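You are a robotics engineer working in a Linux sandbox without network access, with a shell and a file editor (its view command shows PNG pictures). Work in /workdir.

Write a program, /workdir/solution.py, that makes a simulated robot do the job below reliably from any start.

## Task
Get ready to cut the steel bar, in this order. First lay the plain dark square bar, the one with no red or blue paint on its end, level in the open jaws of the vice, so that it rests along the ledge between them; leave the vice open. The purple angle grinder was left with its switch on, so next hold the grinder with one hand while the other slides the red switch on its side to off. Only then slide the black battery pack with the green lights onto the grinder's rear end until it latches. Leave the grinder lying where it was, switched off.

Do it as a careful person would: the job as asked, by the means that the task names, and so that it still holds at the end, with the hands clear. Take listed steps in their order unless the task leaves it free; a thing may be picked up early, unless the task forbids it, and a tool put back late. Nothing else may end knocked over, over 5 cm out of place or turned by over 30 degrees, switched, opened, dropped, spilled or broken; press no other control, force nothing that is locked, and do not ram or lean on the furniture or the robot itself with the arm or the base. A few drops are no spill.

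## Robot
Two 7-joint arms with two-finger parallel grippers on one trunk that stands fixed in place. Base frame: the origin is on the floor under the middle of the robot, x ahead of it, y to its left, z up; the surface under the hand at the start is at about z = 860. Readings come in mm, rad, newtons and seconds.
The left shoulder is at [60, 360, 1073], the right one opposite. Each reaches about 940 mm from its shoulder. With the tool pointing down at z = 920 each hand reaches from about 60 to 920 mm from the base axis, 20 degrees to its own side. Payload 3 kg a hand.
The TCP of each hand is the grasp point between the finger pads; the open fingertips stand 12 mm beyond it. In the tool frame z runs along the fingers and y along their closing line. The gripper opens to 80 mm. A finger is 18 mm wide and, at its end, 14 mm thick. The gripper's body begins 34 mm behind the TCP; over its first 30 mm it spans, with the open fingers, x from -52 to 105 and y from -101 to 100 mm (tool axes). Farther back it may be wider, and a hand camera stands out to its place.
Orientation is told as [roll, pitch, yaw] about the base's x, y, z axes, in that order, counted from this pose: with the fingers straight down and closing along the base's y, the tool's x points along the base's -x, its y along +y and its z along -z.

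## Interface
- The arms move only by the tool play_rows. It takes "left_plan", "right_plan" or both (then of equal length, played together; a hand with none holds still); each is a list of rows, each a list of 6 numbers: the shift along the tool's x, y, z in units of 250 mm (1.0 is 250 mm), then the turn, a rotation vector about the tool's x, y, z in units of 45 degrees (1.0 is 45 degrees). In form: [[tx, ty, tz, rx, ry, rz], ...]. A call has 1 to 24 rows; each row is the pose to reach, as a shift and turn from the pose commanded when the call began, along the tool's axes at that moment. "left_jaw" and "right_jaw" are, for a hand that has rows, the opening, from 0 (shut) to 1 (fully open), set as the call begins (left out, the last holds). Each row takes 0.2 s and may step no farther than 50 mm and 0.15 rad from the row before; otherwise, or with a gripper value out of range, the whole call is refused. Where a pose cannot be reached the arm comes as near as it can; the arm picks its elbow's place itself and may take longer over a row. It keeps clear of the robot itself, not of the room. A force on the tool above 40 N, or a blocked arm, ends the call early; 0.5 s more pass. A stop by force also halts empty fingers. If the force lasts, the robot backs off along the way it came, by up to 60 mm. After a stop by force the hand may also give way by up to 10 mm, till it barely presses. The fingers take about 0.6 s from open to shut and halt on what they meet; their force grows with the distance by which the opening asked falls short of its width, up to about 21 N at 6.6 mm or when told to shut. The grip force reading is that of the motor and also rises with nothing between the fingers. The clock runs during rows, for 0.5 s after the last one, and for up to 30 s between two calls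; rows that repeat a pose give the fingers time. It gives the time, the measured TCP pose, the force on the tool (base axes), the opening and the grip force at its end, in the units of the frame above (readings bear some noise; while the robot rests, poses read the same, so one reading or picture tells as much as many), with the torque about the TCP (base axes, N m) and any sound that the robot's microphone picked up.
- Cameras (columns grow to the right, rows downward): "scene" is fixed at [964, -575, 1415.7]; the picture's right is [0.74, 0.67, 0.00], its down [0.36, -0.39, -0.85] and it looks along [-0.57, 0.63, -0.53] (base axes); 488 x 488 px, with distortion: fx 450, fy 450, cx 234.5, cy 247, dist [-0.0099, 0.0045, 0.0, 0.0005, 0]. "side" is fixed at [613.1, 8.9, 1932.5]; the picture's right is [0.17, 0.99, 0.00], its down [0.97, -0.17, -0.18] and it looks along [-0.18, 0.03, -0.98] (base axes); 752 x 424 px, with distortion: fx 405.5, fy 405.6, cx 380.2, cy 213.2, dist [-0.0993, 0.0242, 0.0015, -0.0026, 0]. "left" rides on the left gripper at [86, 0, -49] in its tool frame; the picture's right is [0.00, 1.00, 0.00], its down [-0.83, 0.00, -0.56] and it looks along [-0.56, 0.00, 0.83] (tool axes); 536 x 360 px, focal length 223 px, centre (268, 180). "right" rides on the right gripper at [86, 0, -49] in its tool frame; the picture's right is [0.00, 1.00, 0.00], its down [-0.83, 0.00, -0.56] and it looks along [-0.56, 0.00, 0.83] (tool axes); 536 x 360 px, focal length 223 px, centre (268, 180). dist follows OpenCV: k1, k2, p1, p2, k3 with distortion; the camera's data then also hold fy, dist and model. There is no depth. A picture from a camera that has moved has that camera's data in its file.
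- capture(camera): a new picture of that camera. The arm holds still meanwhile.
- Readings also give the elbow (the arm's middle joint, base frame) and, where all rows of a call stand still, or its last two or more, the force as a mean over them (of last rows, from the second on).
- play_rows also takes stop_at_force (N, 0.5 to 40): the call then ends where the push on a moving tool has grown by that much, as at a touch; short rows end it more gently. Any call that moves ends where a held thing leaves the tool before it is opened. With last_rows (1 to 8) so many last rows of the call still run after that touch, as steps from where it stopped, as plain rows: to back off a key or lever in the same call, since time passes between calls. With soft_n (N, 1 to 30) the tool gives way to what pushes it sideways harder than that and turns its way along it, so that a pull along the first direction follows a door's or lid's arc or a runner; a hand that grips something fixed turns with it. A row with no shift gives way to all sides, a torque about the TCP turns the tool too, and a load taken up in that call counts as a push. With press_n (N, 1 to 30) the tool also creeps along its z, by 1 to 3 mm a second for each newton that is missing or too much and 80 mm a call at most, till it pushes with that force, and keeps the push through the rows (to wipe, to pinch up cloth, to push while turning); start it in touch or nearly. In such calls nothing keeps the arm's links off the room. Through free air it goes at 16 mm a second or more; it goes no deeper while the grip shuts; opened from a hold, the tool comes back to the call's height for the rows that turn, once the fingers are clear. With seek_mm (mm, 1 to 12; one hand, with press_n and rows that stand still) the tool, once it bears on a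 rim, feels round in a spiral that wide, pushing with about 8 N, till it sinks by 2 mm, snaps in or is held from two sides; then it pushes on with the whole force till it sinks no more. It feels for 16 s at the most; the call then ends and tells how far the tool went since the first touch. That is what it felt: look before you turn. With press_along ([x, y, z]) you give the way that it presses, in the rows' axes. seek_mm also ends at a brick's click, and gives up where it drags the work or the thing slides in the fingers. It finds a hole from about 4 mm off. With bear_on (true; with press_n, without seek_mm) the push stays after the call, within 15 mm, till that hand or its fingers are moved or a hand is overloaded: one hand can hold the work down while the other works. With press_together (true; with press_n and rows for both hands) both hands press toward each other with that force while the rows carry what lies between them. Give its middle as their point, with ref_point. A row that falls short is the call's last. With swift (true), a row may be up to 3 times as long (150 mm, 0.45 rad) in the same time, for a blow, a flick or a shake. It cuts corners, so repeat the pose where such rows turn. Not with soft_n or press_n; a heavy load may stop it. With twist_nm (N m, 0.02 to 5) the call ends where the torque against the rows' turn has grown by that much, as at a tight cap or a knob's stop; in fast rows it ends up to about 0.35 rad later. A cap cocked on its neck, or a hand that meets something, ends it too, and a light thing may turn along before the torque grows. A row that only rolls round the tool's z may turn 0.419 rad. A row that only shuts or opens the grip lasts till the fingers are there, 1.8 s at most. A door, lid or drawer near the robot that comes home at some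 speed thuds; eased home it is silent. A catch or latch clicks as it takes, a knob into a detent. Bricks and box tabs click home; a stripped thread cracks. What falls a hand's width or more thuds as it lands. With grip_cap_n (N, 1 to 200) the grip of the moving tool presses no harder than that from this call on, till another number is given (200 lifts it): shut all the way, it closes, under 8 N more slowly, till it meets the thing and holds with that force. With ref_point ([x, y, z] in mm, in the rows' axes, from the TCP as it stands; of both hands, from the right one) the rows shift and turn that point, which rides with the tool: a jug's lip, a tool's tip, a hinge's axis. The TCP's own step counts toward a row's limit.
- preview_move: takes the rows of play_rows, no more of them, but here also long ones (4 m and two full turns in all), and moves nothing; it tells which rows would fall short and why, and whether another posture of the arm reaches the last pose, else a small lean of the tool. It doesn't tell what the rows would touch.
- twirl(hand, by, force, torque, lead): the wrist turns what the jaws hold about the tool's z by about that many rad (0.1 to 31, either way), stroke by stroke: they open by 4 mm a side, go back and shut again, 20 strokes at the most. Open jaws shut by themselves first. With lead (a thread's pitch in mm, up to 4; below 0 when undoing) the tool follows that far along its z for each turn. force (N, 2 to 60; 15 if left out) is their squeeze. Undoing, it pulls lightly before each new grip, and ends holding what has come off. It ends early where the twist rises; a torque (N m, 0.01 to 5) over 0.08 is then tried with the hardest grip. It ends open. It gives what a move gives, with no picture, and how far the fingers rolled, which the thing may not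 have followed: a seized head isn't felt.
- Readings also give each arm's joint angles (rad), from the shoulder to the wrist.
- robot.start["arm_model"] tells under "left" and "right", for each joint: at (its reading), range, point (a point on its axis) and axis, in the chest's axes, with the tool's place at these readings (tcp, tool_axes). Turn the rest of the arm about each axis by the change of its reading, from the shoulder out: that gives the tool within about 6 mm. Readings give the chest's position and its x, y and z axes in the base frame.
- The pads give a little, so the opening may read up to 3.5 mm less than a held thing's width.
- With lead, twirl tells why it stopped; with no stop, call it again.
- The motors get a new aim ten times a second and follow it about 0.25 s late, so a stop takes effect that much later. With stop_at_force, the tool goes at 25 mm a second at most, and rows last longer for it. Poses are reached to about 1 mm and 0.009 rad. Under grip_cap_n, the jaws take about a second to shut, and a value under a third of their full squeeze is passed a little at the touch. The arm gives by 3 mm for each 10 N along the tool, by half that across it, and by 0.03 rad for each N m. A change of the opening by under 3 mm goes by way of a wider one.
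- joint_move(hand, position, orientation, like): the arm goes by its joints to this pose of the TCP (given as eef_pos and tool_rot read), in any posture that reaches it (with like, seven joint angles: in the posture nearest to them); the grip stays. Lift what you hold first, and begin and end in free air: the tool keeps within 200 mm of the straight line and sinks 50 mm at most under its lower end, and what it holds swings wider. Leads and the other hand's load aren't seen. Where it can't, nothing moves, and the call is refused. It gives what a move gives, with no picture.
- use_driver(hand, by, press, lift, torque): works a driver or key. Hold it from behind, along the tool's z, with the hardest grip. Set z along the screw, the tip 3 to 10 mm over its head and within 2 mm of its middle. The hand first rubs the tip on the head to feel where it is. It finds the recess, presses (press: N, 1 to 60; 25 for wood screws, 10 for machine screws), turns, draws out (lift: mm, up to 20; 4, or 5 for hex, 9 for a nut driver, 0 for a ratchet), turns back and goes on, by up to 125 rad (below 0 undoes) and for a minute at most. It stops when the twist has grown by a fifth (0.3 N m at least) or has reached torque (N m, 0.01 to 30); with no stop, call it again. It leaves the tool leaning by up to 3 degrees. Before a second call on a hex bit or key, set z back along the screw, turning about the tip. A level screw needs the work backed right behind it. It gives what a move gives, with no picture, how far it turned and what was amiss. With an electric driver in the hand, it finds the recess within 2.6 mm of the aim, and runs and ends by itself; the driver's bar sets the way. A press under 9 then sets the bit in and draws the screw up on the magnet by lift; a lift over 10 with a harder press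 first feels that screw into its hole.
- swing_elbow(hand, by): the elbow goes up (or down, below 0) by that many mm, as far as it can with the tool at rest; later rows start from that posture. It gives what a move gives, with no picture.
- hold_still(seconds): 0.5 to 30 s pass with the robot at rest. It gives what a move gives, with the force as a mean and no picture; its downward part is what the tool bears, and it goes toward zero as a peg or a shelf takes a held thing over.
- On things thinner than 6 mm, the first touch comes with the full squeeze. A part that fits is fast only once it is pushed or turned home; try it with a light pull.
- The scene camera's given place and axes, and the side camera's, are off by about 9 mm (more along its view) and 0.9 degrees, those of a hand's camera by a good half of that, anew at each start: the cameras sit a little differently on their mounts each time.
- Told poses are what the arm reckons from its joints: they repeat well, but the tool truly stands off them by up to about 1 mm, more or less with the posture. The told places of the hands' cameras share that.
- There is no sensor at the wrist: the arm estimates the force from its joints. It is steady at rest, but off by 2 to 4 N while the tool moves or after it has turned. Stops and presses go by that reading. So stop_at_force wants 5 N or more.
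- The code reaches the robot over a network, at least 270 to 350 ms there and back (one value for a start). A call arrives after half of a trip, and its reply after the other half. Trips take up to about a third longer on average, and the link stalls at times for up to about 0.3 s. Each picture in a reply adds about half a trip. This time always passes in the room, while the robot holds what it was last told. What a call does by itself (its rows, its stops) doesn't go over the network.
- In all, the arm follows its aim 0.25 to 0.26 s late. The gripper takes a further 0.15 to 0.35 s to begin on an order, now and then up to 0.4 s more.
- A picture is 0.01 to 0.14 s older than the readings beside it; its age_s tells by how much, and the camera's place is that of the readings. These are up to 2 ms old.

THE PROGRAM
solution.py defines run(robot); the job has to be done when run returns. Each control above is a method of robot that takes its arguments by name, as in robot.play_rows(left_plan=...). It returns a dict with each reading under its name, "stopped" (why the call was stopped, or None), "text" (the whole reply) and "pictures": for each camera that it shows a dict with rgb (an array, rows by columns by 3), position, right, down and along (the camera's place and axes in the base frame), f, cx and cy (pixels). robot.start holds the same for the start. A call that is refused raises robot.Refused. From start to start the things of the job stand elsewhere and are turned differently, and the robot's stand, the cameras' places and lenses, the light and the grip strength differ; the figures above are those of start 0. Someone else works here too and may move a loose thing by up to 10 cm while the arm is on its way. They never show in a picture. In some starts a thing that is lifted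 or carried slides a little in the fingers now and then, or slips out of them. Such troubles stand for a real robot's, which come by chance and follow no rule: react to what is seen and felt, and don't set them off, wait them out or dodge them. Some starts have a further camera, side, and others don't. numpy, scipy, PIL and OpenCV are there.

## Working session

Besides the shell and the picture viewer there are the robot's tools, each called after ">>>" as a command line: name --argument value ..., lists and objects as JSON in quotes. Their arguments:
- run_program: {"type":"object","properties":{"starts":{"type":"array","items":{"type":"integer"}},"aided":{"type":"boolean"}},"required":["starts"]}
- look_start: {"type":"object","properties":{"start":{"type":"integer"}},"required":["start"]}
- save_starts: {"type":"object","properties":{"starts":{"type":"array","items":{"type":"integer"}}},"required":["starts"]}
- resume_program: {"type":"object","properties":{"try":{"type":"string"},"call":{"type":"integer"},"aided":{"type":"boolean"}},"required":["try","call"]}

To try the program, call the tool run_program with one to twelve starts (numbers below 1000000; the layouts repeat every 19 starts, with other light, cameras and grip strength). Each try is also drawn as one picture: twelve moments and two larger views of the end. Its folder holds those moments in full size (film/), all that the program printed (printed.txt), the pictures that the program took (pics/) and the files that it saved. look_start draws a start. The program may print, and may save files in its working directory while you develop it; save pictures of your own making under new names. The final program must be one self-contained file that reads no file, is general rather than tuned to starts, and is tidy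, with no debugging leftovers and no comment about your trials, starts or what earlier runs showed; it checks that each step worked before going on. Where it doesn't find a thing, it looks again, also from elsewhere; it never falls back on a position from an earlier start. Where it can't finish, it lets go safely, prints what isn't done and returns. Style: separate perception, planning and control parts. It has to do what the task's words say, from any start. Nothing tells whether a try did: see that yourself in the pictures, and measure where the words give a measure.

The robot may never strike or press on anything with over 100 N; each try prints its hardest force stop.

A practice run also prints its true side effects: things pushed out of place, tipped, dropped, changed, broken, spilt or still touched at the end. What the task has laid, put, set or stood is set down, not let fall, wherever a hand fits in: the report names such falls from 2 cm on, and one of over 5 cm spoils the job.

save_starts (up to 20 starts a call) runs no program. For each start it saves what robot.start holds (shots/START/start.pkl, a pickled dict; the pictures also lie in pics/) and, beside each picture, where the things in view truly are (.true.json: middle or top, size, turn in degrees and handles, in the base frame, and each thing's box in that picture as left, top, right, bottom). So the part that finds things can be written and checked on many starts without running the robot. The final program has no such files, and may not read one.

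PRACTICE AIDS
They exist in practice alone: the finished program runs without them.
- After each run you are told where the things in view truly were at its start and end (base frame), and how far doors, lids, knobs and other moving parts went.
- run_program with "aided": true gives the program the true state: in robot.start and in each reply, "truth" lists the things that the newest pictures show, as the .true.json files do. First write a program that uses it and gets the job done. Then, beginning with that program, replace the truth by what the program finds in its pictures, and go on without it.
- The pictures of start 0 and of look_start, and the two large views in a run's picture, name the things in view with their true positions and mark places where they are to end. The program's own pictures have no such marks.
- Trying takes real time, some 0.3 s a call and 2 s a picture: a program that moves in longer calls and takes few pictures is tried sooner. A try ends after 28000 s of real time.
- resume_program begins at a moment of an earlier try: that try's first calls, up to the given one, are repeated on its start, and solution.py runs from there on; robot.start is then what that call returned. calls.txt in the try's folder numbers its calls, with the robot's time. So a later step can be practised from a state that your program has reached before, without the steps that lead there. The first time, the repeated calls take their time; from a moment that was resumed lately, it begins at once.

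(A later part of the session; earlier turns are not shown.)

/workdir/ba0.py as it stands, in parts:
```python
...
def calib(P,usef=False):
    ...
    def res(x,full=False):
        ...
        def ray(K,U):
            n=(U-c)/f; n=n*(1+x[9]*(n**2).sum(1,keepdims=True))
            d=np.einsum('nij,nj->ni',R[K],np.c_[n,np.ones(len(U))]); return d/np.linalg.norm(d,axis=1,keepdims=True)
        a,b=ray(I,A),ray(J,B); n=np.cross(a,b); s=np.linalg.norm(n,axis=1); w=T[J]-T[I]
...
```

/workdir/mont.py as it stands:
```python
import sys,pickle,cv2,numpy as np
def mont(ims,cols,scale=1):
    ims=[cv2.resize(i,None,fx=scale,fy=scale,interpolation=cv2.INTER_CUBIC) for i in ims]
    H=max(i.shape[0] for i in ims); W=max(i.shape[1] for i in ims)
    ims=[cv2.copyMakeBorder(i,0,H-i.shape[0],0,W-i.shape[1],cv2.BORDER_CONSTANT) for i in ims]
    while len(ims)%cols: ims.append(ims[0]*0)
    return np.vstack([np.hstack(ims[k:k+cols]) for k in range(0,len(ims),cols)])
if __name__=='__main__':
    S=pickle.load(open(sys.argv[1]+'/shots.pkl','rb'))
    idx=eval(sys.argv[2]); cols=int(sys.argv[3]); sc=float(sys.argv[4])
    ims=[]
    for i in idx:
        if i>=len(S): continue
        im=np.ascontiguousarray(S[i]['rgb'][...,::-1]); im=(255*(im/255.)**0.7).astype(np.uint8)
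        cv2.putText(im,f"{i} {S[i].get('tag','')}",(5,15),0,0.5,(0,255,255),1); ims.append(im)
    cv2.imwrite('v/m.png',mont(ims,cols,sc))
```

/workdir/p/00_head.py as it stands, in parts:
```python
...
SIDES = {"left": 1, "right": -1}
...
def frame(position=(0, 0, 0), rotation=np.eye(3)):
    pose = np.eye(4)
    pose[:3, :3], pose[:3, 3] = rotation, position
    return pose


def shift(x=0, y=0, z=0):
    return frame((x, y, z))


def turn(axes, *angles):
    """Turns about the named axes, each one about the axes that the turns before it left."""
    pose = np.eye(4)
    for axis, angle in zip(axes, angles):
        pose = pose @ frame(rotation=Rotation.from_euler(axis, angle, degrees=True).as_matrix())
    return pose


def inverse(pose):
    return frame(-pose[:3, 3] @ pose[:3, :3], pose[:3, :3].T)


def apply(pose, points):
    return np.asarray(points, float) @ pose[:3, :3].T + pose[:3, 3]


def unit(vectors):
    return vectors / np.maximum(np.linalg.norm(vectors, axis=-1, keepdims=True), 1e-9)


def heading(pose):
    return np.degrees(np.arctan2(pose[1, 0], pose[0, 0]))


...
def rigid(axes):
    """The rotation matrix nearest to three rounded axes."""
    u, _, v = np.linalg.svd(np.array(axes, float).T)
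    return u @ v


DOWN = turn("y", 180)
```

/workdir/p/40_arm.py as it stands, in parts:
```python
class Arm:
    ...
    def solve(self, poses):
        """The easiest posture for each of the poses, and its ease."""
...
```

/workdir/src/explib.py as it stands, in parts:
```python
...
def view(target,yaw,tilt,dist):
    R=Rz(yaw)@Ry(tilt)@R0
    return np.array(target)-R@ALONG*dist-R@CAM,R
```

View /workdir/v/m.png

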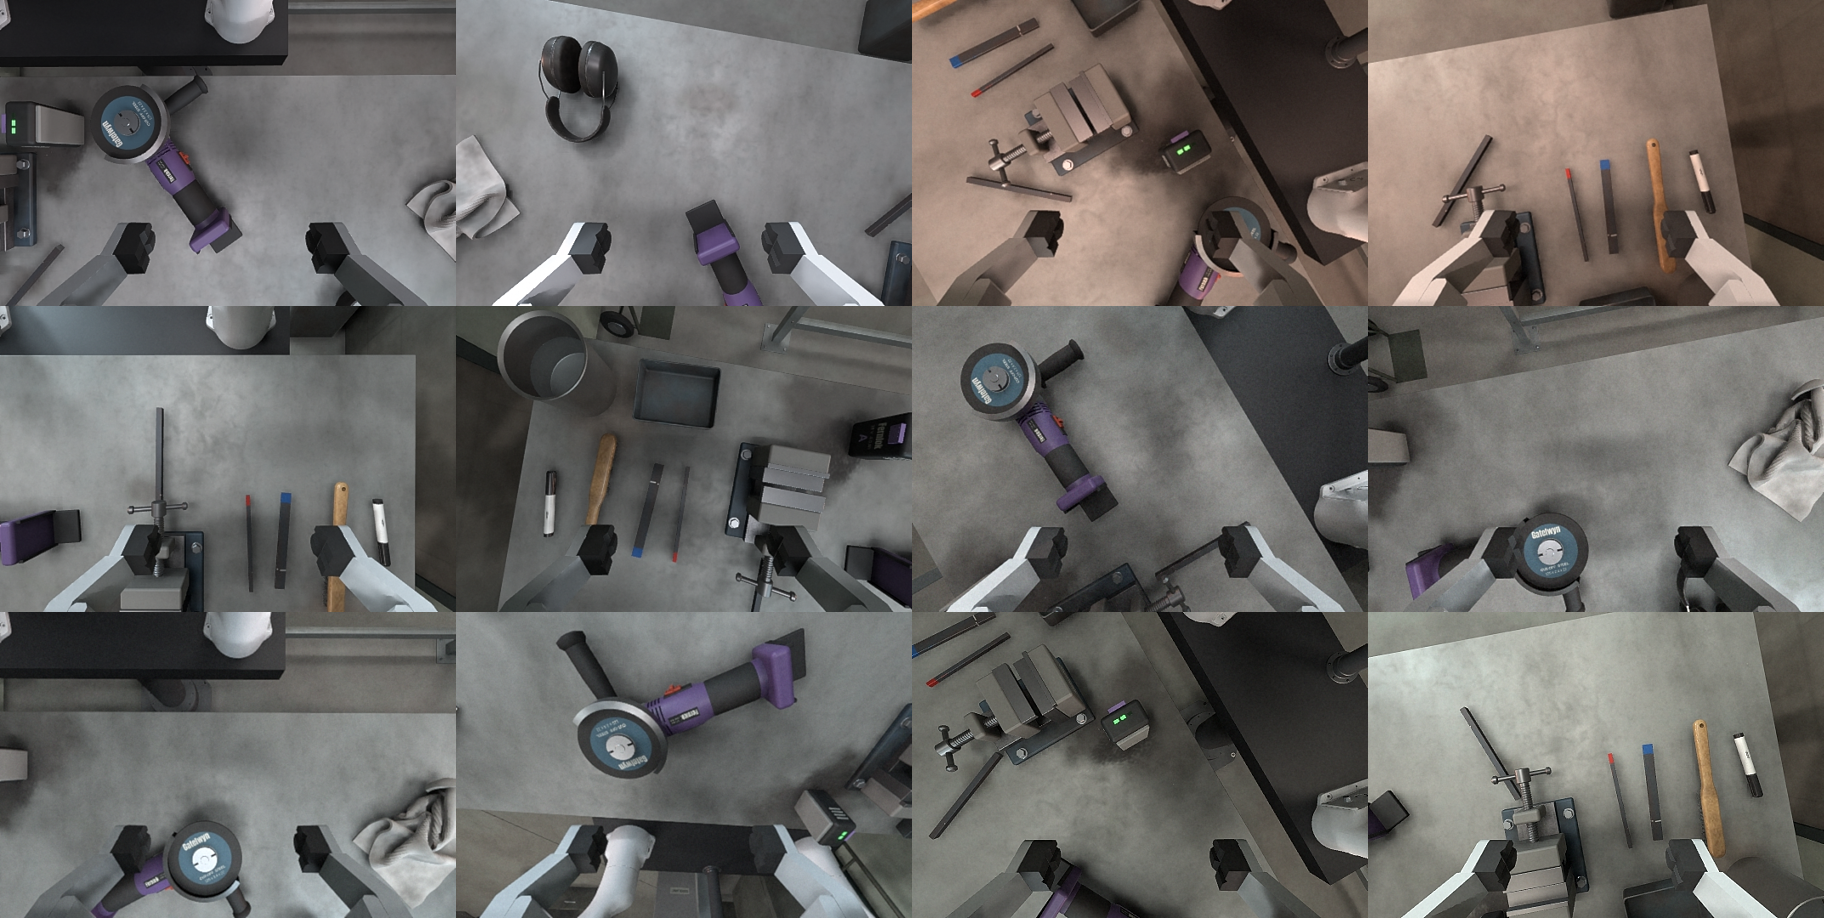

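```bash
cd /workdir && cat > t3.py <<'E'
import pickle
exec(open('p/00_head.py').read())
np.set_printoptions(suppress=True,precision=2,linewidth=160)
N=rigid([(0,1,0),(-0.827,0,-0.562),(-0.562,0,0.827)])
for n in range(4):
  r=pickle.load(open(f'shots/{n}/start.pkl','rb'))
  for h in SIDES:
    p=r['pictures'][h]
    tool=frame(r[h+'_eef_pos'],Rotation.from_euler('xyz',r[h+'_tool_rot']).as_matrix())@DOWN
    cam=frame(p['position'],rigid([p['right'],p['down'],p['along']]))
    M=inverse(tool)@cam
    print(h,M[:3,3],np.degrees(Rotation.from_matrix(M[:3,:3].T@N).as_rotvec()),p['age_s'],r[h+'_eef_pos'],p['along'],p['position'])
for run in('002_start0','006_start0'):
 for p in pickle.load(open(f'runs/{run}/shots.pkl','rb'))[:12]:
    tool=frame(p['tcp'],p['R']); cam=frame(p['position'],rigid([p['right'],p['down'],p['along']]))
    M=inverse(tool)@cam
    print(M[:3,3],np.degrees(Rotation.from_matrix(M[:3,:3].T@N).as_rotvec()),p['age_s'])
S=pickle.load(open(f'runs/009_start0/shots.pkl','rb')); print(S[0].keys(),S[0]['text'][:600])
E
python3 t3.py
```

```text
left [ 84.8   -0.53 -50.1 ] [ 0.09  0.   -0.01] 0.039 [612.6, 322.5, 1192.3] [ 0.56  0.   -0.83] [ 527.8  321.8 1242.4]
right [ 84.6    1.07 -49.1 ] [ 0.12  0.01 -0.04] 0.028 [524.1, -181.9, 1225.1] [ 0.56  0.   -0.83] [ 439.5 -181.  1274.2]
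left [ 85.1    0.3  -49.43] [-0.02  0.03 -0.03] 0.049 [437.5, 346.2, 1239.2] [ 0.56 -0.   -0.83] [ 352.5  346.5 1288.8]
right [ 85.5   1.  -49.4] [-0.03  0.02 -0.05] 0.046 [609.9, -57.8, 1198.0] [ 0.56 -0.   -0.83] [ 524.4  -56.8 1247.4]
left [ 86.    1.  -50.2] [-0.02 -0.12 -0.04] 0.042 [580.6, 335.8, 1217.9] [ 0.56  0.   -0.83] [ 494.6  336.8 1268.1]
right [ 87.4    1.17 -49.2 ] [ 0.03 -0.05 -0.1 ] 0.046 [612.5, -148.8, 1228.5] [ 0.56  0.   -0.83] [ 525.1 -147.8 1277.7]
left [ 85.6   -1.03 -49.57] [ 0.05 -0.1  -0.08] 0.025 [629.6, 251.7, 1175.0] [ 0.56  0.   -0.83] [ 543.9  250.6 1224.4]
right [ 84.8  -0.2 -48.9] [ 0.1  -0.06 -0.09] 0.053 [572.0, -310.7, 1185.9] [ 0.56  0.   -0.83] [ 487.2 -310.9 1234.8]
[ 85.93  -0.79 -50.21] [ 0.13  0.1  -0.09] 0.031
[ 87.39  -0.69 -49.18] [ 0.02  0.13 -0.09] 0.023
[ 87.83  -0.84 -48.91] [ 0.07 -0.04 -0.07] 0.022
[ 87.23  -0.25 -50.35] [-0.21  0.18  0.1 ] 0.051
[ 86.86  -0.97 -50.13] [-0.13  0.21  0.24] 0.047
[ 86.7   -0.49 -50.28] [-0.15 -0.06 -0.15] 0.039
[ 86.16  -1.42 -49.94] [ 0.1  -0.25  0.  ] 0.035
[ 85.14  -0.78 -50.18] [ 0.05 -0.09  0.12] 0.047
[ 85.59  -1.01 -49.57] [ 0.13 -0.04  0.07] 0.053
[ 84.93  -0.34 -49.84] [-0.06 -0.11 -0.12] 0.048
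[ 85.21   0.39 -49.74] [ 0.11 -0.17  0.17] 0.037
[ 84.65   0.15 -49.77] [-0.05 -0.19 -0.08] 0.03
[ 87.81  -0.31 -49.08] [-0.05 -0.08  0.17] 0.041
[ 87.88  -0.05 -48.95] [ 0.02  0.04 -0.07] 0.033
[ 87.65  -0.15 -49.15] [-0.01  0.03 -0.01] 0.042
[ 87.69  -0.09 -49.  ] [-0.02  0.07 -0.03] 0.028
[ 87.66  -0.44 -49.14] [-0.09 -0.   -0.06] 0.03
[ 87.87  -0.14 -49.2 ] [-0.06 -0.05 -0.01] 0.039
[ 87.96  -0.15 -48.88] [-0.06 -0.   -0.02] 0.035
[ 87.66  -0.01 -49.38] [-0.08 -0.06 -0.02] 0.044
[ 87.62   0.02 -49.2 ] [-0.02 -0.08  0.01] 0.036
[ 87.91  -0.19 -48.88] [-0.04 -0.07  0.  ] 0.041
[ 87.74  -0.31 -49.14] [-0.11 -0.05  0.  ] 0.054
[ 87.69  -0.01 -49.32] [-0.08 -0.02 -0.05] 0.03
dict_keys(['stopped', 'text', 'taken', 'truth', 'pictures', 'side', 'tag']) taken
```

```bash
cd /workdir && cat > t4.py <<'E'
import pickle,ba0
exec(open('p/00_head.py').read())
np.set_printoptions(suppress=True,precision=2,linewidth=160)
S=pickle.load(open('runs/002_start0/shots.pkl','rb'))
for h in SIDES:
  for lam in(-1,-0.5,0,0.5,1,1.5):
    P=[]
    for p in S:
        if p['hand']!=h: continue
        p=dict(p); cam=frame(p['position'],rigid([p['right'],p['down'],p['along']]))
        Rt=cam[:3,:3]@rigid([(0,1,0),(-0.827,0,-0.562),(-0.562,0,0.827)]).T
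        p['position']=cam[:3,3]+lam*(p['tcp']+Rt@[86,0,-49.4]-cam[:3,3]); P.append(p)
    print(h,lam,end=' '); ba0.calib(P)
for run in('005_start0','003_start1'):
 for p in pickle.load(open(f'runs/{run}/shots.pkl','rb')):
    tool=frame(p['tcp'],p['R']); d=np.array(p['position'])-apply(tool,[86,0,-49.4])
    print(p['hand'],p['tcp'],d,d@p['R'],p['tag'])
E
python3 t4.py | paste -s -d' \n' | head -50 | cut -c1-230
```

```text
left -1 515 286 med 0.745 [-1.46  2.8  -7.18  0.27 -0.29  0.05 -0.    0.    0.    0.  ] sd [0.21 0.28 0.42 0.06 0.04 0.04 0.   0.   0.  ] bench 44 860.180915663175
left -0.5 512 290 med 0.658 [-1.61  2.42 -7.56  0.17 -0.27  0.07 -0.    0.   -0.    0.  ] sd [0.22 0.26 0.37 0.06 0.04 0.04 0.   0.   0.  ] bench 47 860.6851054014488
left 0 510 290 med 0.622 [-1.81  1.97 -7.78  0.06 -0.23  0.09 -0.    0.   -0.    0.  ] sd [0.22 0.25 0.36 0.06 0.04 0.04 0.   0.   0.  ] bench 47 860.7825604180978
left 0.5 510 292 med 0.613 [-2.03  1.49 -7.96 -0.06 -0.19  0.09  0.   -0.   -0.    0.  ] sd [0.21 0.24 0.36 0.05 0.04 0.04 0.   0.   0.  ] bench 49 861.6100735965335
left 1 509 294 med 0.637 [-2.26  1.04 -8.12 -0.17 -0.15  0.1   0.   -0.   -0.   -0.  ] sd [0.22 0.26 0.41 0.06 0.04 0.04 0.   0.   0.  ] bench 51 861.7369586269485
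left 1.5 508 286 med 0.734 [-2.54  0.52 -8.14 -0.3  -0.11  0.13  0.   -0.   -0.   -0.  ] sd [0.2  0.28 0.47 0.06 0.04 0.05 0.   0.   0.  ] bench 51 861.5098057238741
right -1 620 463 med 0.472 [-1.7   1.95  1.14 -0.16 -0.52  0.27 -0.   -0.   -0.   -0.  ] sd [0.17 0.3  0.36 0.06 0.04 0.03 0.   0.   0.  ] bench 231 860.781504253076
right -0.5 619 474 med 0.365 [-1.33  2.12  1.15 -0.14 -0.6   0.3  -0.   -0.   -0.   -0.  ] sd [0.16 0.24 0.27 0.05 0.04 0.03 0.   0.   0.  ] bench 233 860.7198312607902
right 0 619 477 med 0.317 [-0.8   2.18  1.02 -0.14 -0.72  0.33  0.   -0.   -0.   -0.  ] sd [0.14 0.22 0.24 0.05 0.03 0.02 0.   0.   0.  ] bench 236 860.7298517077616
right 0.5 618 476 med 0.367 [-0.37  2.5   0.79 -0.11 -0.81  0.37  0.   -0.   -0.   -0.  ] sd [0.14 0.26 0.25 0.05 0.03 0.03 0.   0.   0.  ] bench 235 861.0694994853452
right 1 616 465 med 0.42 [-0.08  2.84  0.41 -0.09 -0.86  0.41  0.   -0.   -0.   -0.  ] sd [0.15 0.3  0.28 0.06 0.04 0.03 0.   0.   0.  ] bench 219 861.3718877244507
right 1.5 615 441 med 0.493 [ 0.12  2.93  0.14 -0.13 -0.9   0.43  0.   -0.   -0.   -0.  ] sd [0.16 0.31 0.31 0.06 0.04 0.03 0.   0.   0.  ] bench 195 861.5322107517316
left [ 462.1  165.6 1040. ] [ 1.41 -0.18  0.26] [-1.03 -0.96  0.3 ] angle grinder left [511.  200.3 935.5] [ 1.32 -0.44  0.46] [-0.95 -1.12  0.02] angle grinder
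left [511.1 199.6 935.4] [ 1.33 -0.24  0.46] [-1.05 -0.97  0.07] angle grinder right [ 680.9  225.  1036.8] [ 1.38  1.59 -0.34] [1.86 0.1  1.05] angle grinder
right [671.1 239.9 902.6] [ 1.5   1.23 -0.04] [1.83 0.29 0.59] angle grinder right [665.6 246.2 903.6] [ 1.34  1.53 -0.58] [1.72 0.21 1.22] angle grinder
right [664.7 245.3 903.9] [ 1.21  1.32 -0.38] [1.56 0.15 0.96] angle grinder right [662.6 242.5 903.1] [ 1.55  1.38 -0.24] [1.89 0.31 0.84] angle grinder
right [660.6 241.1 903. ] [ 1.14  1.35 -0.24] [1.56 0.05 0.85] angle grinder right [657.2 238.9 903.6] [ 1.23  1.31 -0.02] [1.68 0.04 0.63] angle grinder
right [654.6 238.2 903.9] [ 1.53  1.01 -0.22] [1.65 0.51 0.63] angle grinder right [652.4 235.7 902.4] [ 1.54  1.2  -0.3 ] [1.75 0.42 0.81] angle grinder
right [651.2 234.6 902.8] [ 1.47  1.16 -0.14] [1.73 0.34 0.65] angle grinder right [650.2 233.8 903. ] [ 1.45  1.28 -0.31] [1.73 0.32 0.87] angle grinder
right [ 681.4  224.3 1036.5] [1.74 1.15 0.56] [2.14 0.25 0.03] angle grinder left [ 462.4  164.6 1039.4] [ 1.41 -0.16  0.56] [-1.2  -0.94  0.04] angle grinder
right [ 330.2  -35.2 1000.4] [ 1.51  1.05 -0.24] [1.06 1.51 0.24] battery pack right [330.3 -35.  943. ] [ 1.22  1.45 -0.14] [1.46 1.22 0.14] battery pack
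right [329.8 -35.  943.1] [ 1.36  1.3  -0.37] [1.3  1.35 0.38] battery pack right [ 330.1  -35.6 1060. ] [ 1.71  1.3  -0.36] [1.3  1.72 0.35] battery pack
right [ 755.5 -136.6  960.5] [ 0.34  0.94 -0.73] [0.36 0.93 0.73] square steel bar right [ 754.8 -136.8  873.4] [ 0.24  0.75 -0.46] [0.31 0.72 0.46] square steel bar
right [ 755.6 -137.1  900.5] [ 0.38  1.02 -0.87] [0.39 1.02 0.87] square steel bar right [ 755.4 -137.8 1059.3] [0.23 0.98 0.03] [ 0.46  0.89 -0.03] square steel bar
right [ 755.4 -137.8 1059.3] [ 0.23  1.08 -0.27] [0.53 0.97 0.27] square steel bar right [ 484.6 -213.4 1059.4] [ 0.68  0.65 -0.04] [0.65 0.68 0.04] square steel bar
right [ 484.9 -213.2  985.5] [ 0.73  1.3  -0.47] [1.3  0.73 0.48] square steel bar right [ 485.8 -214.   958.5] [ 0.53  1.1  -0.34] [1.1  0.53 0.35] square steel bar
right [ 485.5 -213.9  957.9] [ 0.71  1.1  -0.5 ] [1.1  0.71 0.5 ] square steel bar right [ 484.8 -214.  1060.9] [ 0.31  1.3  -0.5 ] [1.3  0.31 0.5 ] square steel bar
right [ 505.8 -140.1 1107.2] [ 0.16  1.22 -0.24] [ 0.85 -0.83  0.4 ] hand right [ 505.8 -140.1 1107.2] [ 0.16  1.22 -0.24] [ 0.85 -0.83  0.4 ] hand
right [ 505.8 -140.1 1107.2] [ 0.16  1.22 -0.24] [ 0.85 -0.83  0.4 ] hand right [ 505.8 -140.1 1107.2] [ 0.16  1.32 -0.24] [ 0.91 -0.91  0.42] hand
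right [ 505.8 -140.1 1107.2] [ 0.23  1.15 -0.24] [ 0.87 -0.73  0.36] hand right [ 505.8 -140.1 1107.2] [ 0.23  1.05 -0.24] [ 0.82 -0.65  0.34] hand
right [ 506.1 -140.2 1107.1] [ 0.3   0.83 -0.39] [ 0.79 -0.39  0.41] hand
```

```bash
cd /workdir && cat > t4.py <<'E'
import pickle
exec(open('p/00_head.py').read())
np.set_printoptions(suppress=True,precision=3,linewidth=160)
A=[];b=[];Q=[]
for run in('002_start0','005_start0','006_start0'):
 for p in pickle.load(open(f'runs/{run}/shots.pkl','rb')):
    if 'tcp' not in p: continue
    k=p['hand']=='left'
    A.append(np.c_[p['R'],np.eye(3)*k,np.eye(3)*(1-k)]); b.append(np.array(p['position'])-p['tcp'])
    Q.append(p['R'].T@rigid([p['right'],p['down'],p['along']]))
A=np.vstack(A);b=np.hstack(b);x=np.linalg.lstsq(A,b)[0];print(x,(A@x-b).reshape(-1,3).std(0))
M=Rotation.from_matrix(Q).mean(); print(M.as_matrix(),np.degrees((M.inv()*Rotation.from_matrix(Q)).as_rotvec().std(0)))
E
python3 t4.py; grep -A1 -n "^ " runs/005_start0/printed.txt | tail -6 | cut -c1-200
```

```text
[ 86.011  -0.046 -49.103   1.152  -0.491   0.759   1.392   1.054  -0.002] [0.3   0.248 0.272]
[[ 0.    -0.827 -0.562]
 [ 1.    -0.     0.   ]
 [-0.    -0.562  0.827]] [0.076 0.099 0.078]
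50: 72.2 [330.3, -35.0, 943.0] loc [-514.2  -87.6   83. ] [0.0, -0.003, -1.574] F [-0.2  0.8 -0.4] T [-0.11, -0.07, 0.08] w 80.1 0.1 None []
51:      [('battery pack', [330.0, -32.0, 912.0], None, 90.0, 0)]
52: 75.0 [329.8, -35.0, 943.1] loc [-514.6  -87.3   83.1] [0.005, 0.002, -1.573] F [0.5 1.1 0.2] T [-0.08, 0.03, 0.06] w 72.0 20.9 None []
53:      [('battery pack', [330.0, -32.0, 912.0], None, 90.0, 0)]
54: 78.3 [330.1, -35.6, 1060.0] loc [-514.7  -88.   200. ] [-0.002, -0.004, -1.566] F [ 0.1  0.8 -6.5] T [-0.09, -0.03, -0.14] w 72.0 21.2 None []
55:      [('battery pack', [330.0, -33.0, 1029.0], None, 90.0, 1)]
```

```bash
cd /workdir && cat > p/10_shapes.py <<'E'
Part = namedtuple("Part", "planes edges rounding tone")


def prism(corners, span, axis, rounding, tone):
    """A convex outline drawn out along an axis; the rounding is added all round it."""
    corners = np.c_[corners, np.zeros(len(corners))]
    up = np.array([0, 0, 1.0])
    normals = unit(np.cross(np.roll(corners, -1, 0) - corners, up))
    planes = [np.r_[-up, -span[0]], np.r_[up, span[1]]]
    edges = []
    for k, corner in enumerate(corners):
        planes.append(np.r_[normals[k], normals[k] @ corner])
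        edges.append([corner + span[0] * up, corner + span[1] * up, normals[k - 1], normals[k]])
        for level, lid in zip(span, (-up, up)):
            edges.append([corners[k - 1] + level * up, corner + level * up, normals[k - 1], lid])
    planes, roll = np.array(planes), "zxy".index(axis)
    planes = np.c_[np.roll(planes[:, :3], roll, 1), planes[:, 3] + rounding]
    return Part(planes, np.roll(edges, roll, 2), rounding, tone)


def box(x, y, z, tone="any", rounding=0):
    (x0, x1), (y0, y1), z = np.sort([x, y, z]) + [rounding, -rounding]
    return prism([(x0, y0), (x1, y0), (x1, y1), (x0, y1)], z, "z", rounding, tone)


def rod(axis, span, centre, radius, tone="any", rounding=0):
    """A cylinder; its centre is given in the two axes that follow its own in x, y, z, x, y."""
    angles = np.linspace(0, 2 * np.pi, 24 if radius > 14 else 10, endpoint=False)
    corners = centre + (radius - rounding) * np.c_[np.cos(angles), np.sin(angles)]
    return prism(corners, np.add(span, [rounding, -rounding]), axis, rounding, tone)


def moved(part, pose):
    normals = part.planes[:, :3] @ pose[:3, :3].T
    edges = np.concatenate([apply(pose, part.edges[:, :2]), part.edges[:, 2:] @ pose[:3, :3].T], 1)
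    return part._replace(planes=np.c_[normals, part.planes[:, 3] + normals @ pose[:3, 3]], edges=edges)


class Shape:
    """A rigid thing made of convex parts, with samples along their edges."""

    def __init__(self, *parts, spacing=4.0):
        self.parts, self.tones = parts, np.array([part.tone for part in parts])
        self.planes = np.vstack([part.planes for part in parts])
        self.firsts = np.cumsum([0] + [len(part.planes) for part in parts[:-1]])
        edges = np.vstack([part.edges for part in parts])
        owners = np.repeat(np.arange(len(parts)), [len(part.edges) for part in parts])
        lengths = np.linalg.norm(edges[:, 1] - edges[:, 0], axis=1)
        counts = np.ceil(lengths / spacing).astype(int)
        shares = np.concatenate([(np.arange(count) + 0.5) / count for count in counts])[:, None]
        start, end, *self.faces = np.repeat(edges, counts, 0).transpose(1, 0, 2)
        self.points, self.along = start + shares * (end - start), unit(end - start)
        self.owners = np.repeat(owners, counts)
        self.rounding = np.array([part.rounding for part in parts])[self.owners, None]
        self.rim = self.points + self.rounding * unit(self.faces[0] + self.faces[1])
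        self.middle = (self.rim.min(0) + self.rim.max(0)) / 2
        self.radius = np.linalg.norm(self.rim - self.middle, axis=1).max() + spacing

    def distance(self, points):
        """How far each point lies outside the shape, at least."""
        heights = points @ self.planes[:, :3].T - self.planes[:, 3]
        return np.maximum.reduceat(heights, self.firsts, axis=1).min(1)

    def crossings(self, eye, points):
        """Where the ray to each point enters each part: 0 at the eye, 1 at the point, else inf."""
        start = self.planes[:, :3] @ eye - self.planes[:, 3] + 0.3
        rate = (points - eye) @ self.planes[:, :3].T + 1e-9
        share = -start / rate
        enter = np.maximum.reduceat(np.where(rate < 0, share, 0), self.firsts, axis=1)
        leave = np.minimum.reduceat(np.where(rate > 0, share, np.inf), self.firsts, axis=1)
        return np.where(enter < leave, enter, np.inf)

    def outline(self, eye):
        """The contours seen from the eye: points, outward normals, and the tones on either side."""
        rays = self.points - eye
        facing = [(rays * face).sum(1) < 0 for face in self.faces]
        on = facing[0] != facing[1]
        normals = unit(np.cross(self.along[on], rays[on]))
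        normals *= np.sign((normals * (self.faces[0] + self.faces[1])[on]).sum(1, keepdims=True))
        points, owners = self.points[on] + self.rounding[on] * normals, self.owners[on]
        shares = self.crossings(eye, points + 0.8 * normals)
        shares[np.arange(len(points)), owners] = np.inf
        nearest = shares.min(1)
        inner = self.tones[owners]
        outer = np.where(np.isinf(nearest), "bench", self.tones[shares.argmin(1)])
        seen = (nearest > 1 - 1.5 / np.linalg.norm(rays[on], axis=1)) & (inner != "bulk")
        seen &= (inner != outer) | (inner == "any")
        return points[seen], normals[seen], inner[seen], outer[seen]


Thing = namedtuple("Thing", "shape pose")

E
cat > p/20_models.py <<'E'
# ----------------------------------------------------------------------------------------------
# Models of the things. A part's tone tells how it looks; "bulk" is room that a part may take up.
# ----------------------------------------------------------------------------------------------

# The bar: its origin is its middle, and x runs along it.
BAR_LENGTH, BAR_WIDTH = 220, 12
BAR = Shape(box((-110, 110), (-6, 6), (-6, 6), "dark"))

# The vice: its origin is on the bench under the middle of the ledge, and x runs toward the screw.
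LEDGE_TOP, GAP_MIDDLE, JAW_END = 85, 3, 50
VICE = Shape(
    box((-56, 135), (-75, 75), (0, 12), "dark", 2),
    box((-50, -20), (-50, 50), (12, 95), "any", 3),
    box((-20, -12), (-50, 50), (60, 95)),
    box((-12, 12), (-50, 50), (22, LEDGE_TOP)),
    box((18, 44), (-50, 50), (85.5, 95)),
    box((44, 76), (-50, 50), (30, 95), "any", 3),
    box((-12, 135), (-36, 36), (12, 22)),
    box((115, 135), (-24, 24), (22, 76), "any", 5),
    rod("x", (76, 188), (0, 56), 9),
    rod("x", (188, 212), (0, 56), 12),
    moved(rod("y", (-60, 60), (0, 0), 8, "bulk"), shift(200, 0, 56) @ turn("x", 25)),
    *[rod("z", (12, 20), centre, 9) for centre in product((-35, 110), (-61, 61))])

# The grinder, lying disc up: its origin is on the bench under the disc, x runs toward the head
# and the switch is on the side of -y. The pack slides down the rear of the foot, between rails.
FOOT_MIDDLE, FOOT_WIDTH, FOOT_TOP, RAIL_TOP = -231, 74, 88, 77
SWITCH_ON, SWITCH_OFF, SWITCH_SIDE, SWITCH_LEVEL = -95, -107, -36, 36
GRINDER = Shape(
    box((-242, -220), (-37, 37), (0, FOOT_TOP), "purple", 5),
    box((-248.5, -242), (31, 35.5), (10, RAIL_TOP), "dark"),
    box((-248.5, -242), (-35.5, -31), (10, RAIL_TOP), "dark"),
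    box((-295, -242), (-32, 32), (0, 9), "dark", 1),
    rod("x", (-220, -205), (0, 36), 29, "purple"),
    rod("x", (-205, -143), (0, 36), 27, "dark"),
    rod("x", (-143, -48), (0, 36), 31, "purple"),
    rod("z", (0, 80), (0, 0), 36, "bulk"),
    rod("z", (82, 85), (0, 0), 62.5, "dark"),
    rod("z", (70, 96), (-5, -3), 66, "bulk"),
    rod("y", (-150, -54), (36, 0), 16, "dark"),
    rod("y", (-54, -46), (36, 0), 25, "bulk"))

# The battery pack: its origin is its middle, x runs out of its slide plate and z out of its lights.
PACK_SIZE = np.array([52, 72, 105])
PACK = Shape(
    box((-26, 20), (-36, 36), (-52.5, 52.5), "dark", 6),
    box((14, 26), (-30, 30), (-47.5, 47.5), "any", 3),
    box((-30, -26), (-15, 15), (27.5, 47.5), "purple"),
    box((-10, -4), (-16.5, 4.5), (52.5, 53), "green"))
PACK_HOME = shift(-269, 0, 61.5)

# The hand, in the tool's frame.
FULL_OPENING, FINGER_REACH = 80, 12
CAMERA = frame((86, 0, -49.1), rigid([(0, 1, 0), (-0.827, 0, -0.562), (-0.562, 0, 0.827)]))
PALM = Shape(
    box((-22, 22), (-103, 103), (-125, -34), "bulk", 4),
    box((-20, 20), (0, 95), (-155, -110), "bulk", 8),
    box((-53, -30), (-17, 17), (-80, -45), "bulk"),
    box((70, 107), (-16, 16), (-80, -50), "bulk", 4),
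    box((20, 80), (-6, 6), (-98, -70), "bulk"),
    rod("z", (-260, -105), (0, 0), 46, "bulk"), spacing=9)


def fingers(opening, slack=0):
    steps = ((9, (0, 14), (-5, FINGER_REACH)), (10, (6, 20), (-13, -5)), (11, (8, 26), (-34, -13)))
    grow = np.array([-slack, slack])
    return Shape(*[box(grow + (-x, x), side * (opening / 2 + grow + y), grow + z, "bulk")
                   for side in (-1, 1) for x, y, z in steps], spacing=6)


E
cat > p/30_percept.py <<'E'
# ----------------------------------------------------------------------------------------------
# Perception
# ----------------------------------------------------------------------------------------------

BENCH_GUESS = 860
CHANNELS = ("light", "purple", "green", "red", "blue")


class Shot:
    """One picture from a hand's camera."""

    def __init__(self, eye, picture, opening):
        self.eye, self.focal = eye, picture["f"]
        self.centre = np.array([picture["cx"], picture["cy"]]) - 0.5
        self.told = frame(picture["position"], rigid([picture[k] for k in ("right", "down", "along")]))
        self.fingers = fingers(opening, slack=3)
        rgb = np.float32(picture["rgb"]) + 2
        cast = np.median((rgb / rgb.mean(2, keepdims=True)).reshape(-1, 3), 0)
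        self.rgb = rgb / cast
        red, green, blue = cv2.GaussianBlur(self.rgb, (0, 0), 0.7).transpose(2, 0, 1)
        light = (red + green + blue) / 3 + 10
        hues = (np.minimum(red, blue) - green, green - np.maximum(red, blue),
                red - np.maximum(green, blue), blue - np.maximum(red, green))
        self.looks = np.dstack([np.log(light)] + [np.clip(hue / light, 0, 1) for hue in hues])

    @property
    def pose(self):
        return shift(*-self.eye.offset) @ self.told @ self.eye.correction

    @property
    def tool(self):
        return shift(*-self.eye.offset) @ self.told @ inverse(CAMERA)

    def project(self, points):
        local = apply(inverse(self.pose), points)
        return local[..., :2] / np.maximum(local[..., 2:], 1) * self.focal + self.centre

    def shows(self, points, others=()):
        """Which points lie in the picture and are hidden neither by fingers nor by other things."""
        pixels = self.project(points)
        seen = ((pixels > 3) & (pixels < np.array(self.rgb.shape[1::-1]) - 4)).all(1)
        for shape, pose in (Thing(self.fingers, self.tool), *others):
            back = inverse(pose)
            shares = shape.crossings(apply(back, self.pose[:3, 3]), apply(back, points[seen]))
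            seen[seen] = shares.min(1) > 0.998
        return seen

    def sample(self, image, pixels):
        """The image's values at a table of pixel positions."""
        return cv2.remap(image, np.float32(pixels), None, cv2.INTER_LINEAR,
                         borderMode=cv2.BORDER_REPLICATE)


class Eye:
    """A hand's camera. It learns from its own pictures how it sits on its mount."""

    def __init__(self):
        self.correction, self.offset = np.eye(4), np.zeros(3)
        self.offsets, self.views, self.matches = [], [], []
        self.sift = cv2.SIFT_create(1500, contrastThreshold=0.012, enable_precise_upscale=True)

    def take(self, picture, tool, opening):
        """Makes a shot of the picture, whose told place is tied to the tool's own readings."""
        shot = Shot(self, picture, opening)
        self.offsets.append(shot.told[:3, 3] - (tool @ CAMERA)[:3, 3])
        self.offset = np.median(self.offsets, 0)
        return shot

    def learn(self, shot):
        """Matches the shot's features with those of the earlier shots."""
        grey = np.uint8(255 * np.clip(shot.rgb.mean(2) / 255, 0, 1) ** 0.7)
        keys, marks = self.sift.detectAndCompute(grey, None)
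        if len(keys) < 2:
            return
        pixels = np.array([key.pt for key in keys])
        rays = unit(np.c_[(pixels - shot.centre) / shot.focal, np.ones(len(keys))])
        free = shot.shows(apply(shot.pose, 300 * rays))
        rays, marks = rays[free], np.sqrt(marks / marks.sum(1, keepdims=True))[free]
        for k, (_, old_rays, old_marks) in enumerate(self.views):
            for best, *rest in cv2.BFMatcher().knnMatch(marks, old_marks, k=2):
                if rest and best.distance < 0.8 * rest[0].distance:
                    self.matches.append([len(self.views), k, *rays[best.queryIdx], *old_rays[best.trainIdx]])
        self.views.append((shot.told, rays, marks))

    def calibrate(self, focal):
        """Finds the correction under which matched rays meet, and gives the points where they do."""
        told = np.array([view[0] for view in self.views])

        def correction(x):
            return frame(x[:3], Rotation.from_rotvec(x[3:], degrees=True).as_matrix())

        def meet(x, matches):
            first, second = (told @ correction(x))[matches[:, :2].astype(int).T]
            a = np.einsum("nij,nj->ni", first[:, :3, :3], matches[:, 2:5])
            b = np.einsum("nij,nj->ni", second[:, :3, :3], matches[:, 5:])
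            across, base = np.cross(a, b), (second - first)[:, :3, 3]
            sine = np.linalg.norm(across, axis=1) + 1e-9
            depths = np.array([(np.cross(base, ray) * across).sum(1) / sine ** 2 for ray in (b, a)])
            miss = (base * across).sum(1) / sine / (np.hypot(*depths) + 1) * focal
            sound = (sine > 0.1) & (depths.min(0) > 60) & (depths.max(0) < 900)
            return miss, first[:, :3, 3] + a * depths[0, :, None] - self.offset, sound

        x, matches = np.zeros(6), np.array(self.matches).reshape(-1, 8)
        miss, points, sound = meet(x, matches)
        matches = matches[sound & (abs(miss) < 16) & (abs(points[:, 2] - BENCH_GUESS) < 150)]
        prior = 0.3 / np.repeat([6, 0.6], 3)
        for scale in (4, 1.5, 0.5, 0.3):
            x = least_squares(lambda x: np.r_[meet(x, matches)[0], x * prior], x,
                              loss="cauchy", f_scale=scale).x
        self.correction = correction(x)
        miss, points, _ = meet(x, matches)
        return points[abs(miss) < 0.7]


def commonest(values, width):
    """The place where the values lie thickest."""
    peak = values[np.argmax((abs(values[:, None] - values) < width).sum(1))]
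    return np.median(values[abs(values - peak) < 2 * width])


def contrast(steps, inner, outer):
    """How well changes of the looks, going outward, fit the edge between two tones: 0 to 1."""
    light, purple, green = steps[..., 0], steps[..., 1], steps[..., 2]
    inner, outer = inner[:, None], outer[:, None]
    fit = np.select(
        [inner == "green", inner == "purple", outer == "purple", (inner == "dark") & (outer == "bench")],
        [3 * green, -3 * purple + 0.3 * abs(light), 3 * purple + 0.3 * abs(light), light], abs(light))
    return np.clip(np.where(inner == "green", -fit, fit) / 0.3, 0, 1)


Edges = namedtuple("Edges", "points normals scale offsets weights")


def measure_edges(shape, pose, shot, others, reach):
    """The picture's edges within reach (px) of each contour point of the shape at this pose."""
    camera = shot.pose
    points, normals, inner, outer = shape.outline(apply(inverse(pose), camera[:3, 3]))
    points, normals = apply(pose, points), normals @ pose[:3, :3].T
    seen = shot.shows(points, others)
    if not seen.any():
        return None
    points, normals, inner, outer = points[seen], normals[seen], inner[seen], outer[seen]
    pixels = shot.project(points)
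    across = unit((normals @ camera[:3, :3])[:, :2])
    scale = ((shot.project(points + 0.1 * normals) - pixels) * across).sum(1) / 0.1
    places = np.arange(-reach - 2, reach + 2.1, 0.5)
    track = pixels[:, None] + places[:, None] * across[:, None]
    aside = across[:, None, ::-1] * [-1, 1]
    colours = sum(shot.sample(shot.rgb, track + k * aside) for k in (-1.2, 0, 1.2))
    looks = shot.sample(shot.looks[..., :3], track)
    slope = np.linalg.norm(colours[:, 5:-1] - colours[:, 1:-5], axis=2)
    slope += np.linalg.norm(colours[:, 4:-2] - colours[:, 2:-4], axis=2)
    before, peak, after = slope[:, :-2], slope[:, 1:-1], slope[:, 2:]
    offsets = places[4:-4] + 0.25 * (before - after) / np.minimum(before - 2 * peak + after, -1e-6)
    weights = contrast(looks[:, 7:-1] - looks[:, 1:-7], inner, outer) * (peak > before) * (peak >= after)
    return Edges(points, normals, scale, np.clip(offsets, -reach, reach), weights)


Fit = namedtuple("Fit", "pose quality count")
ON_BENCH = np.array([20, 20, 1, 0.1, 0.1, 10])


def refine(shape, pose, shots, others=(), freedom=ON_BENCH, axes=np.eye(3), widths=(3, 1.5, 0.8, 0.6)):
    """Draws the shape's contours onto the pictures' edges.

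    The freedom tells how far the pose may be off, in shifts along and turns about the axes. The
    quality is the share of the contour that has found its edge.
    """
    basis = np.kron(np.diag([1, np.pi / 180]), axes) * freedom
    total = np.zeros(6)
    for width in widths:
        found = [measure_edges(shape, pose, shot, others, np.ceil(3 * width)) for shot in shots]
        found = [edges for edges in found if edges]
        if not found:
            return Fit(pose, 0.0, 0)
        points, normals, scale, offsets, weights = map(np.concatenate, zip(*found))
        pivot = apply(pose, shape.middle)
        rates = np.c_[normals, np.cross(points - pivot, normals)] @ basis * scale[:, None]
        step = np.zeros(6)
        for _ in range(8):
            pull = weights * np.exp(-0.5 * ((offsets - (rates @ step)[:, None]) / width) ** 2)
            pull /= (pull.sum(1, keepdims=True) + 0.15) * 4 * width ** 2
            system = rates.T * pull.sum(1) @ rates + np.eye(6)
            step = np.linalg.solve(system, rates.T @ (pull * offsets).sum(1) - total)
        total += step
        slide, spin = np.split(basis @ step, 2)
        pose = frame(pivot + slide, Rotation.from_rotvec(spin).as_matrix()) @ shift(*-pivot) @ pose
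    near = abs(offsets - (rates @ step)[:, None]) < np.maximum(1, 0.8 * scale)[:, None]
    return Fit(pose, (weights * near).max(1).mean(), len(points))


class Overview:
    """The shots' edges and colours, redrawn as seen from straight above at any level."""

    CELL, LAYER = 4, 12

    def __init__(self, shots, bench, low, high):
        self.shots, self.bench, self.layers = shots, bench, {}
        self.grid = np.dstack(np.meshgrid(*[np.arange(a, b, self.CELL) for a, b in zip(low, high)]))

    def layer(self, index):
        if index not in self.layers:
            points = np.dstack([self.grid, np.full(self.grid.shape[:2], self.bench + index * self.LAYER)])
            total, weights = 0, 0.3
            for shot in self.shots:
                rays = unit(points - shot.pose[:3, 3])
                coarse = points[::3, ::3]
                seen = np.float32(shot.shows(coarse.reshape(-1, 3))).reshape(coarse.shape[:2])
                weight = cv2.resize(seen, points.shape[1::-1]) * np.float32(rays[..., 2:] ** 4)[..., 0]
                looks = shot.sample(shot.looks[..., :3], shot.project(points))
                gx, gy = (cv2.Sobel(looks[..., 0], -1, *order) / 4 for order in ((1, 0), (0, 1)))
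                size = np.hypot(gx, gy) + 1e-6
                gx, gy, strength = gx / size, gy / size, size / (size + 0.25)
                maps = np.dstack([gx, gy, gx * gx - gy * gy, 2 * gx * gy]) * strength[..., None]
                maps = np.dstack([maps, np.clip(looks[..., 1:] * 6 - 0.4, 0, 1)])
                total, weights = total + maps * weight[..., None], weights + weight[..., None]
            self.layers[index] = cv2.GaussianBlur(total / weights, (0, 0), 0.6).transpose(2, 0, 1).copy()
        return self.layers[index]

    def propose(self, shape, rest, count, sweep=360):
        """The likeliest poses of a shape that lies on the bench as in the pose at rest."""
        points, normals, inner, outer = shape.outline(apply(inverse(rest), (0, 0, 5000)))
        some = slice(None, None, len(points) // 110 + 1)
        points, normals = apply(rest, points)[some], (normals @ rest[:3, :3].T)[some]
        inner, outer = inner[some], outer[some]
        margin = int(abs(np.hypot(*points[:, :2].T)).max() / self.CELL) + 3
        rows, columns = np.array(self.grid.shape[:2])
        levels = np.rint(points[:, 2] / self.LAYER).astype(int)
        layers = {k: np.pad(self.layer(k), ((0, 0), (margin, margin), (margin, margin))) for k in set(levels)}
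        best, yaws = np.full((rows, columns), -np.inf), np.zeros((rows, columns))

        def window(level, place):
            column, row = np.rint(place[:2] / self.CELL).astype(int) + margin
            return layers[level][:, row:row + rows, column:column + columns]

        for yaw in np.arange(0, sweep, max(3, 170 // margin)):
            spin, score = turn("z", yaw), np.zeros((rows, columns), np.float32)
            for point, normal, level, tone, behind in zip(
                    apply(spin, points), apply(spin, normals), levels, inner, outer):
                (nx, ny, _), maps = np.float32(normal), window(level, point)
                if tone == "dark" and behind == "bench":
                    score += nx * maps[0] + ny * maps[1]
                else:
                    score += (nx * nx - ny * ny) * maps[2] + 2 * nx * ny * maps[3]
                if tone in CHANNELS:
                    score += 2 * window(level, point - 4 * normal)[3 + CHANNELS.index(tone)]
            yaws[score > best], best = yaw, np.maximum(best, score)
        peaks = np.argwhere(best == cv2.dilate(best, np.ones((7, 7))))
        peaks = peaks[np.argsort(-best[tuple(peaks.T)])[:count]]
        return [shift(*self.grid[k], self.bench) @ turn("z", yaws[k]) @ rest for k in map(tuple, peaks)]


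E
cat > dev.py <<'E'
import pickle,time,sys,glob,os
exec(''.join(open(f).read() for f in sorted(glob.glob('/workdir/p/[0-9]*.py'))))
from mont import mont
np.set_printoptions(suppress=True,precision=2,linewidth=170)
def toolof(r,h): return frame(r[h+'_eef_pos'],Rotation.from_euler('xyz',r[h+'_tool_rot']).as_matrix())@DOWN
def load9(n):
    cache=f'/workdir/v/c9_{n}.pkl'
    S=pickle.load(open(f'/workdir/runs/009_start{n}/shots.pkl','rb')); st=pickle.load(open(f'/workdir/shots/{n}/start.pkl','rb'))
    eyes={h:Eye() for h in SIDES}; shots=[]; T={}
    for h in SIDES: eyes[h].take(st['pictures'][h],toolof(st,h),80)
    for r in S:
        h=r['side']; s=Shot(eyes[h],r['pictures'][h],80); s.tag=r['tag']; s.side=h; shots.append(s)
        for t in r['truth']: T[t['name']]=t
    if os.path.exists(cache): C=pickle.load(open(cache,'rb'))
    else:
        C={}
        for h in SIDES:
            for s in shots:
                if s.side==h and s.tag=='survey': eyes[h].learn(s)
            pts=eyes[h].calibrate(222.9); C[h]=eyes[h].correction
            print(n,h,len(pts),'bench %.2f'%commonest(pts[:,2],2),C[h][:3,3],np.degrees(Rotation.from_matrix(C[h][:3,:3]).as_rotvec()))
        pickle.dump(C,open(cache,'wb'))
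    for h in SIDES: eyes[h].correction=C[h]
    return shots,true_poses(T)
def true_poses(T):
    P={}
    if 'square steel bar' in T: t=T['square steel bar']; P['bar']=frame(t['centre'])@turn('z',t['yaw'])
    if 'vice ledge' in T: t=T['vice ledge']; P['vice']=frame(t['top'])@shift(z=-85)@turn('z',t['yaw']-90)
    if 'battery pack' in T: t=T['battery pack']; P['pack']=frame(t['centre'])@shift(z=0.5)@turn('z',t['yaw'])
    if 'angle grinder' in T: t=T['angle grinder']; P['grinder']=frame(t['centre'])@turn('z',t['yaw'])@shift(129.7,42.2,-48)
    return P
SH=dict(bar=BAR,vice=VICE,pack=PACK,grinder=GRINDER)
def draw(shot,things,sc=3,crop=True,others=(),gam=0.6):
    im=np.uint8(255*np.clip(shot.rgb[...,::-1]/255,0,1)**gam); im=cv2.resize(im,None,fx=sc,fy=sc,interpolation=cv2.INTER_CUBIC); A=[]
    for shape,pose in things:
        p,n,i,o=shape.outline(apply(inverse(pose),shot.pose[:3,3])); p=apply(pose,p); s=shot.shows(p,others)
        px=(shot.project(p[s])+.5)*sc-.5; A.append(px)
        for q,t in zip(px,i[s]): cv2.circle(im,tuple(np.int32(np.rint(q))),1,dict(dark=(0,255,255),purple=(0,255,0),green=(0,0,255)).get(t,(255,128,0)),-1)
    A=np.vstack(A)
    if crop and len(A):
        lo=np.maximum(A.min(0)-30,0).astype(int); hi=(A.max(0)+30).astype(int); im=im[lo[1]:hi[1],lo[0]:hi[0]]
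    return im
def err(a,b,sym=360):
    d=inverse(b)@a; return np.r_[d[:3,3],(heading(d)+sym/2)%sym-sym/2]
E
cat > t5.py <<'E'
exec(open('dev.py').read())
for n in range(10):
    t=time.time(); load9(n); print(time.time()-t)
E
python3 t5.py
```

```text
0 left 392 bench 927.44 [-1.93  1.71 -7.31] [-0.05 -0.2   0.07]
0 right 219 bench 860.63 [-0.38  2.41  0.41] [-0.15 -0.8   0.28]
2.1077423095703125
1 left 260 bench 861.05 [-1.21 -3.29  0.49] [-0.23 -0.12  0.07]
1 right 324 bench 861.41 [ 3.49 -0.07 -6.05] [-0.39 -0.16 -0.04]
2.0554280281066895
2 left 315 bench 946.22 [ 3.4  -2.    1.11] [ 0.57 -0.56  0.22]
2 right 336 bench 860.94 [-0.57 -1.32  8.88] [-0.33 -0.07  0.43]
2.1395580768585205
3 left 218 bench 861.21 [-4.37 -1.48 -0.07] [-0.23 -0.19 -0.07]
3 right 244 bench 944.57 [-1.17 -1.22  1.51] [ 0.57 -0.21  0.28]
2.1120872497558594
4 left 298 bench 860.13 [-2.03  1.76  8.65] [ 0.6  -0.2   0.23]
4 right 380 bench 860.88 [-1.32  0.47  0.32] [ 0.35  0.24 -0.09]
2.126965284347534
5 left 186 bench 944.98 [-4.69 -2.45 18.81] [ 0.15 -0.18 -0.05]
5 right 366 bench 861.04 [ 5.95 -2.53 -3.62] [ 0.2  -0.42  0.07]
1.541618824005127
6 left 420 bench 945.19 [ 2.31  0.44 -4.9 ] [ 0.25  0.33 -0.18]
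6 right 212 bench 860.62 [ 3.08 -4.63 -0.07] [ 0.48 -0.23  0.22]
1.632032871246338
7 left 543 bench 944.65 [ 0.71 -0.75  4.75] [-0.03 -0.59  0.21]
7 right 402 bench 861.50 [-0.48  5.65 -8.14] [-0.06 -0.22 -0.36]
1.7102112770080566
8 left 292 bench 860.94 [ 0.6   1.76 -2.1 ] [-0.04  0.29 -0.17]
8 right 375 bench 861.57 [-0.28  3.47  2.6 ] [-0.28  0.54  0.  ]
1.9100964069366455
9 left 300 bench 861.31 [-0.52 -1.9  -8.37] [-0.29  0.02  0.56]
9 right 460 bench 865.22 [-4.21  1.22  0.03] [ 0.05 -0.22  0.15]
1.5882582664489746
```

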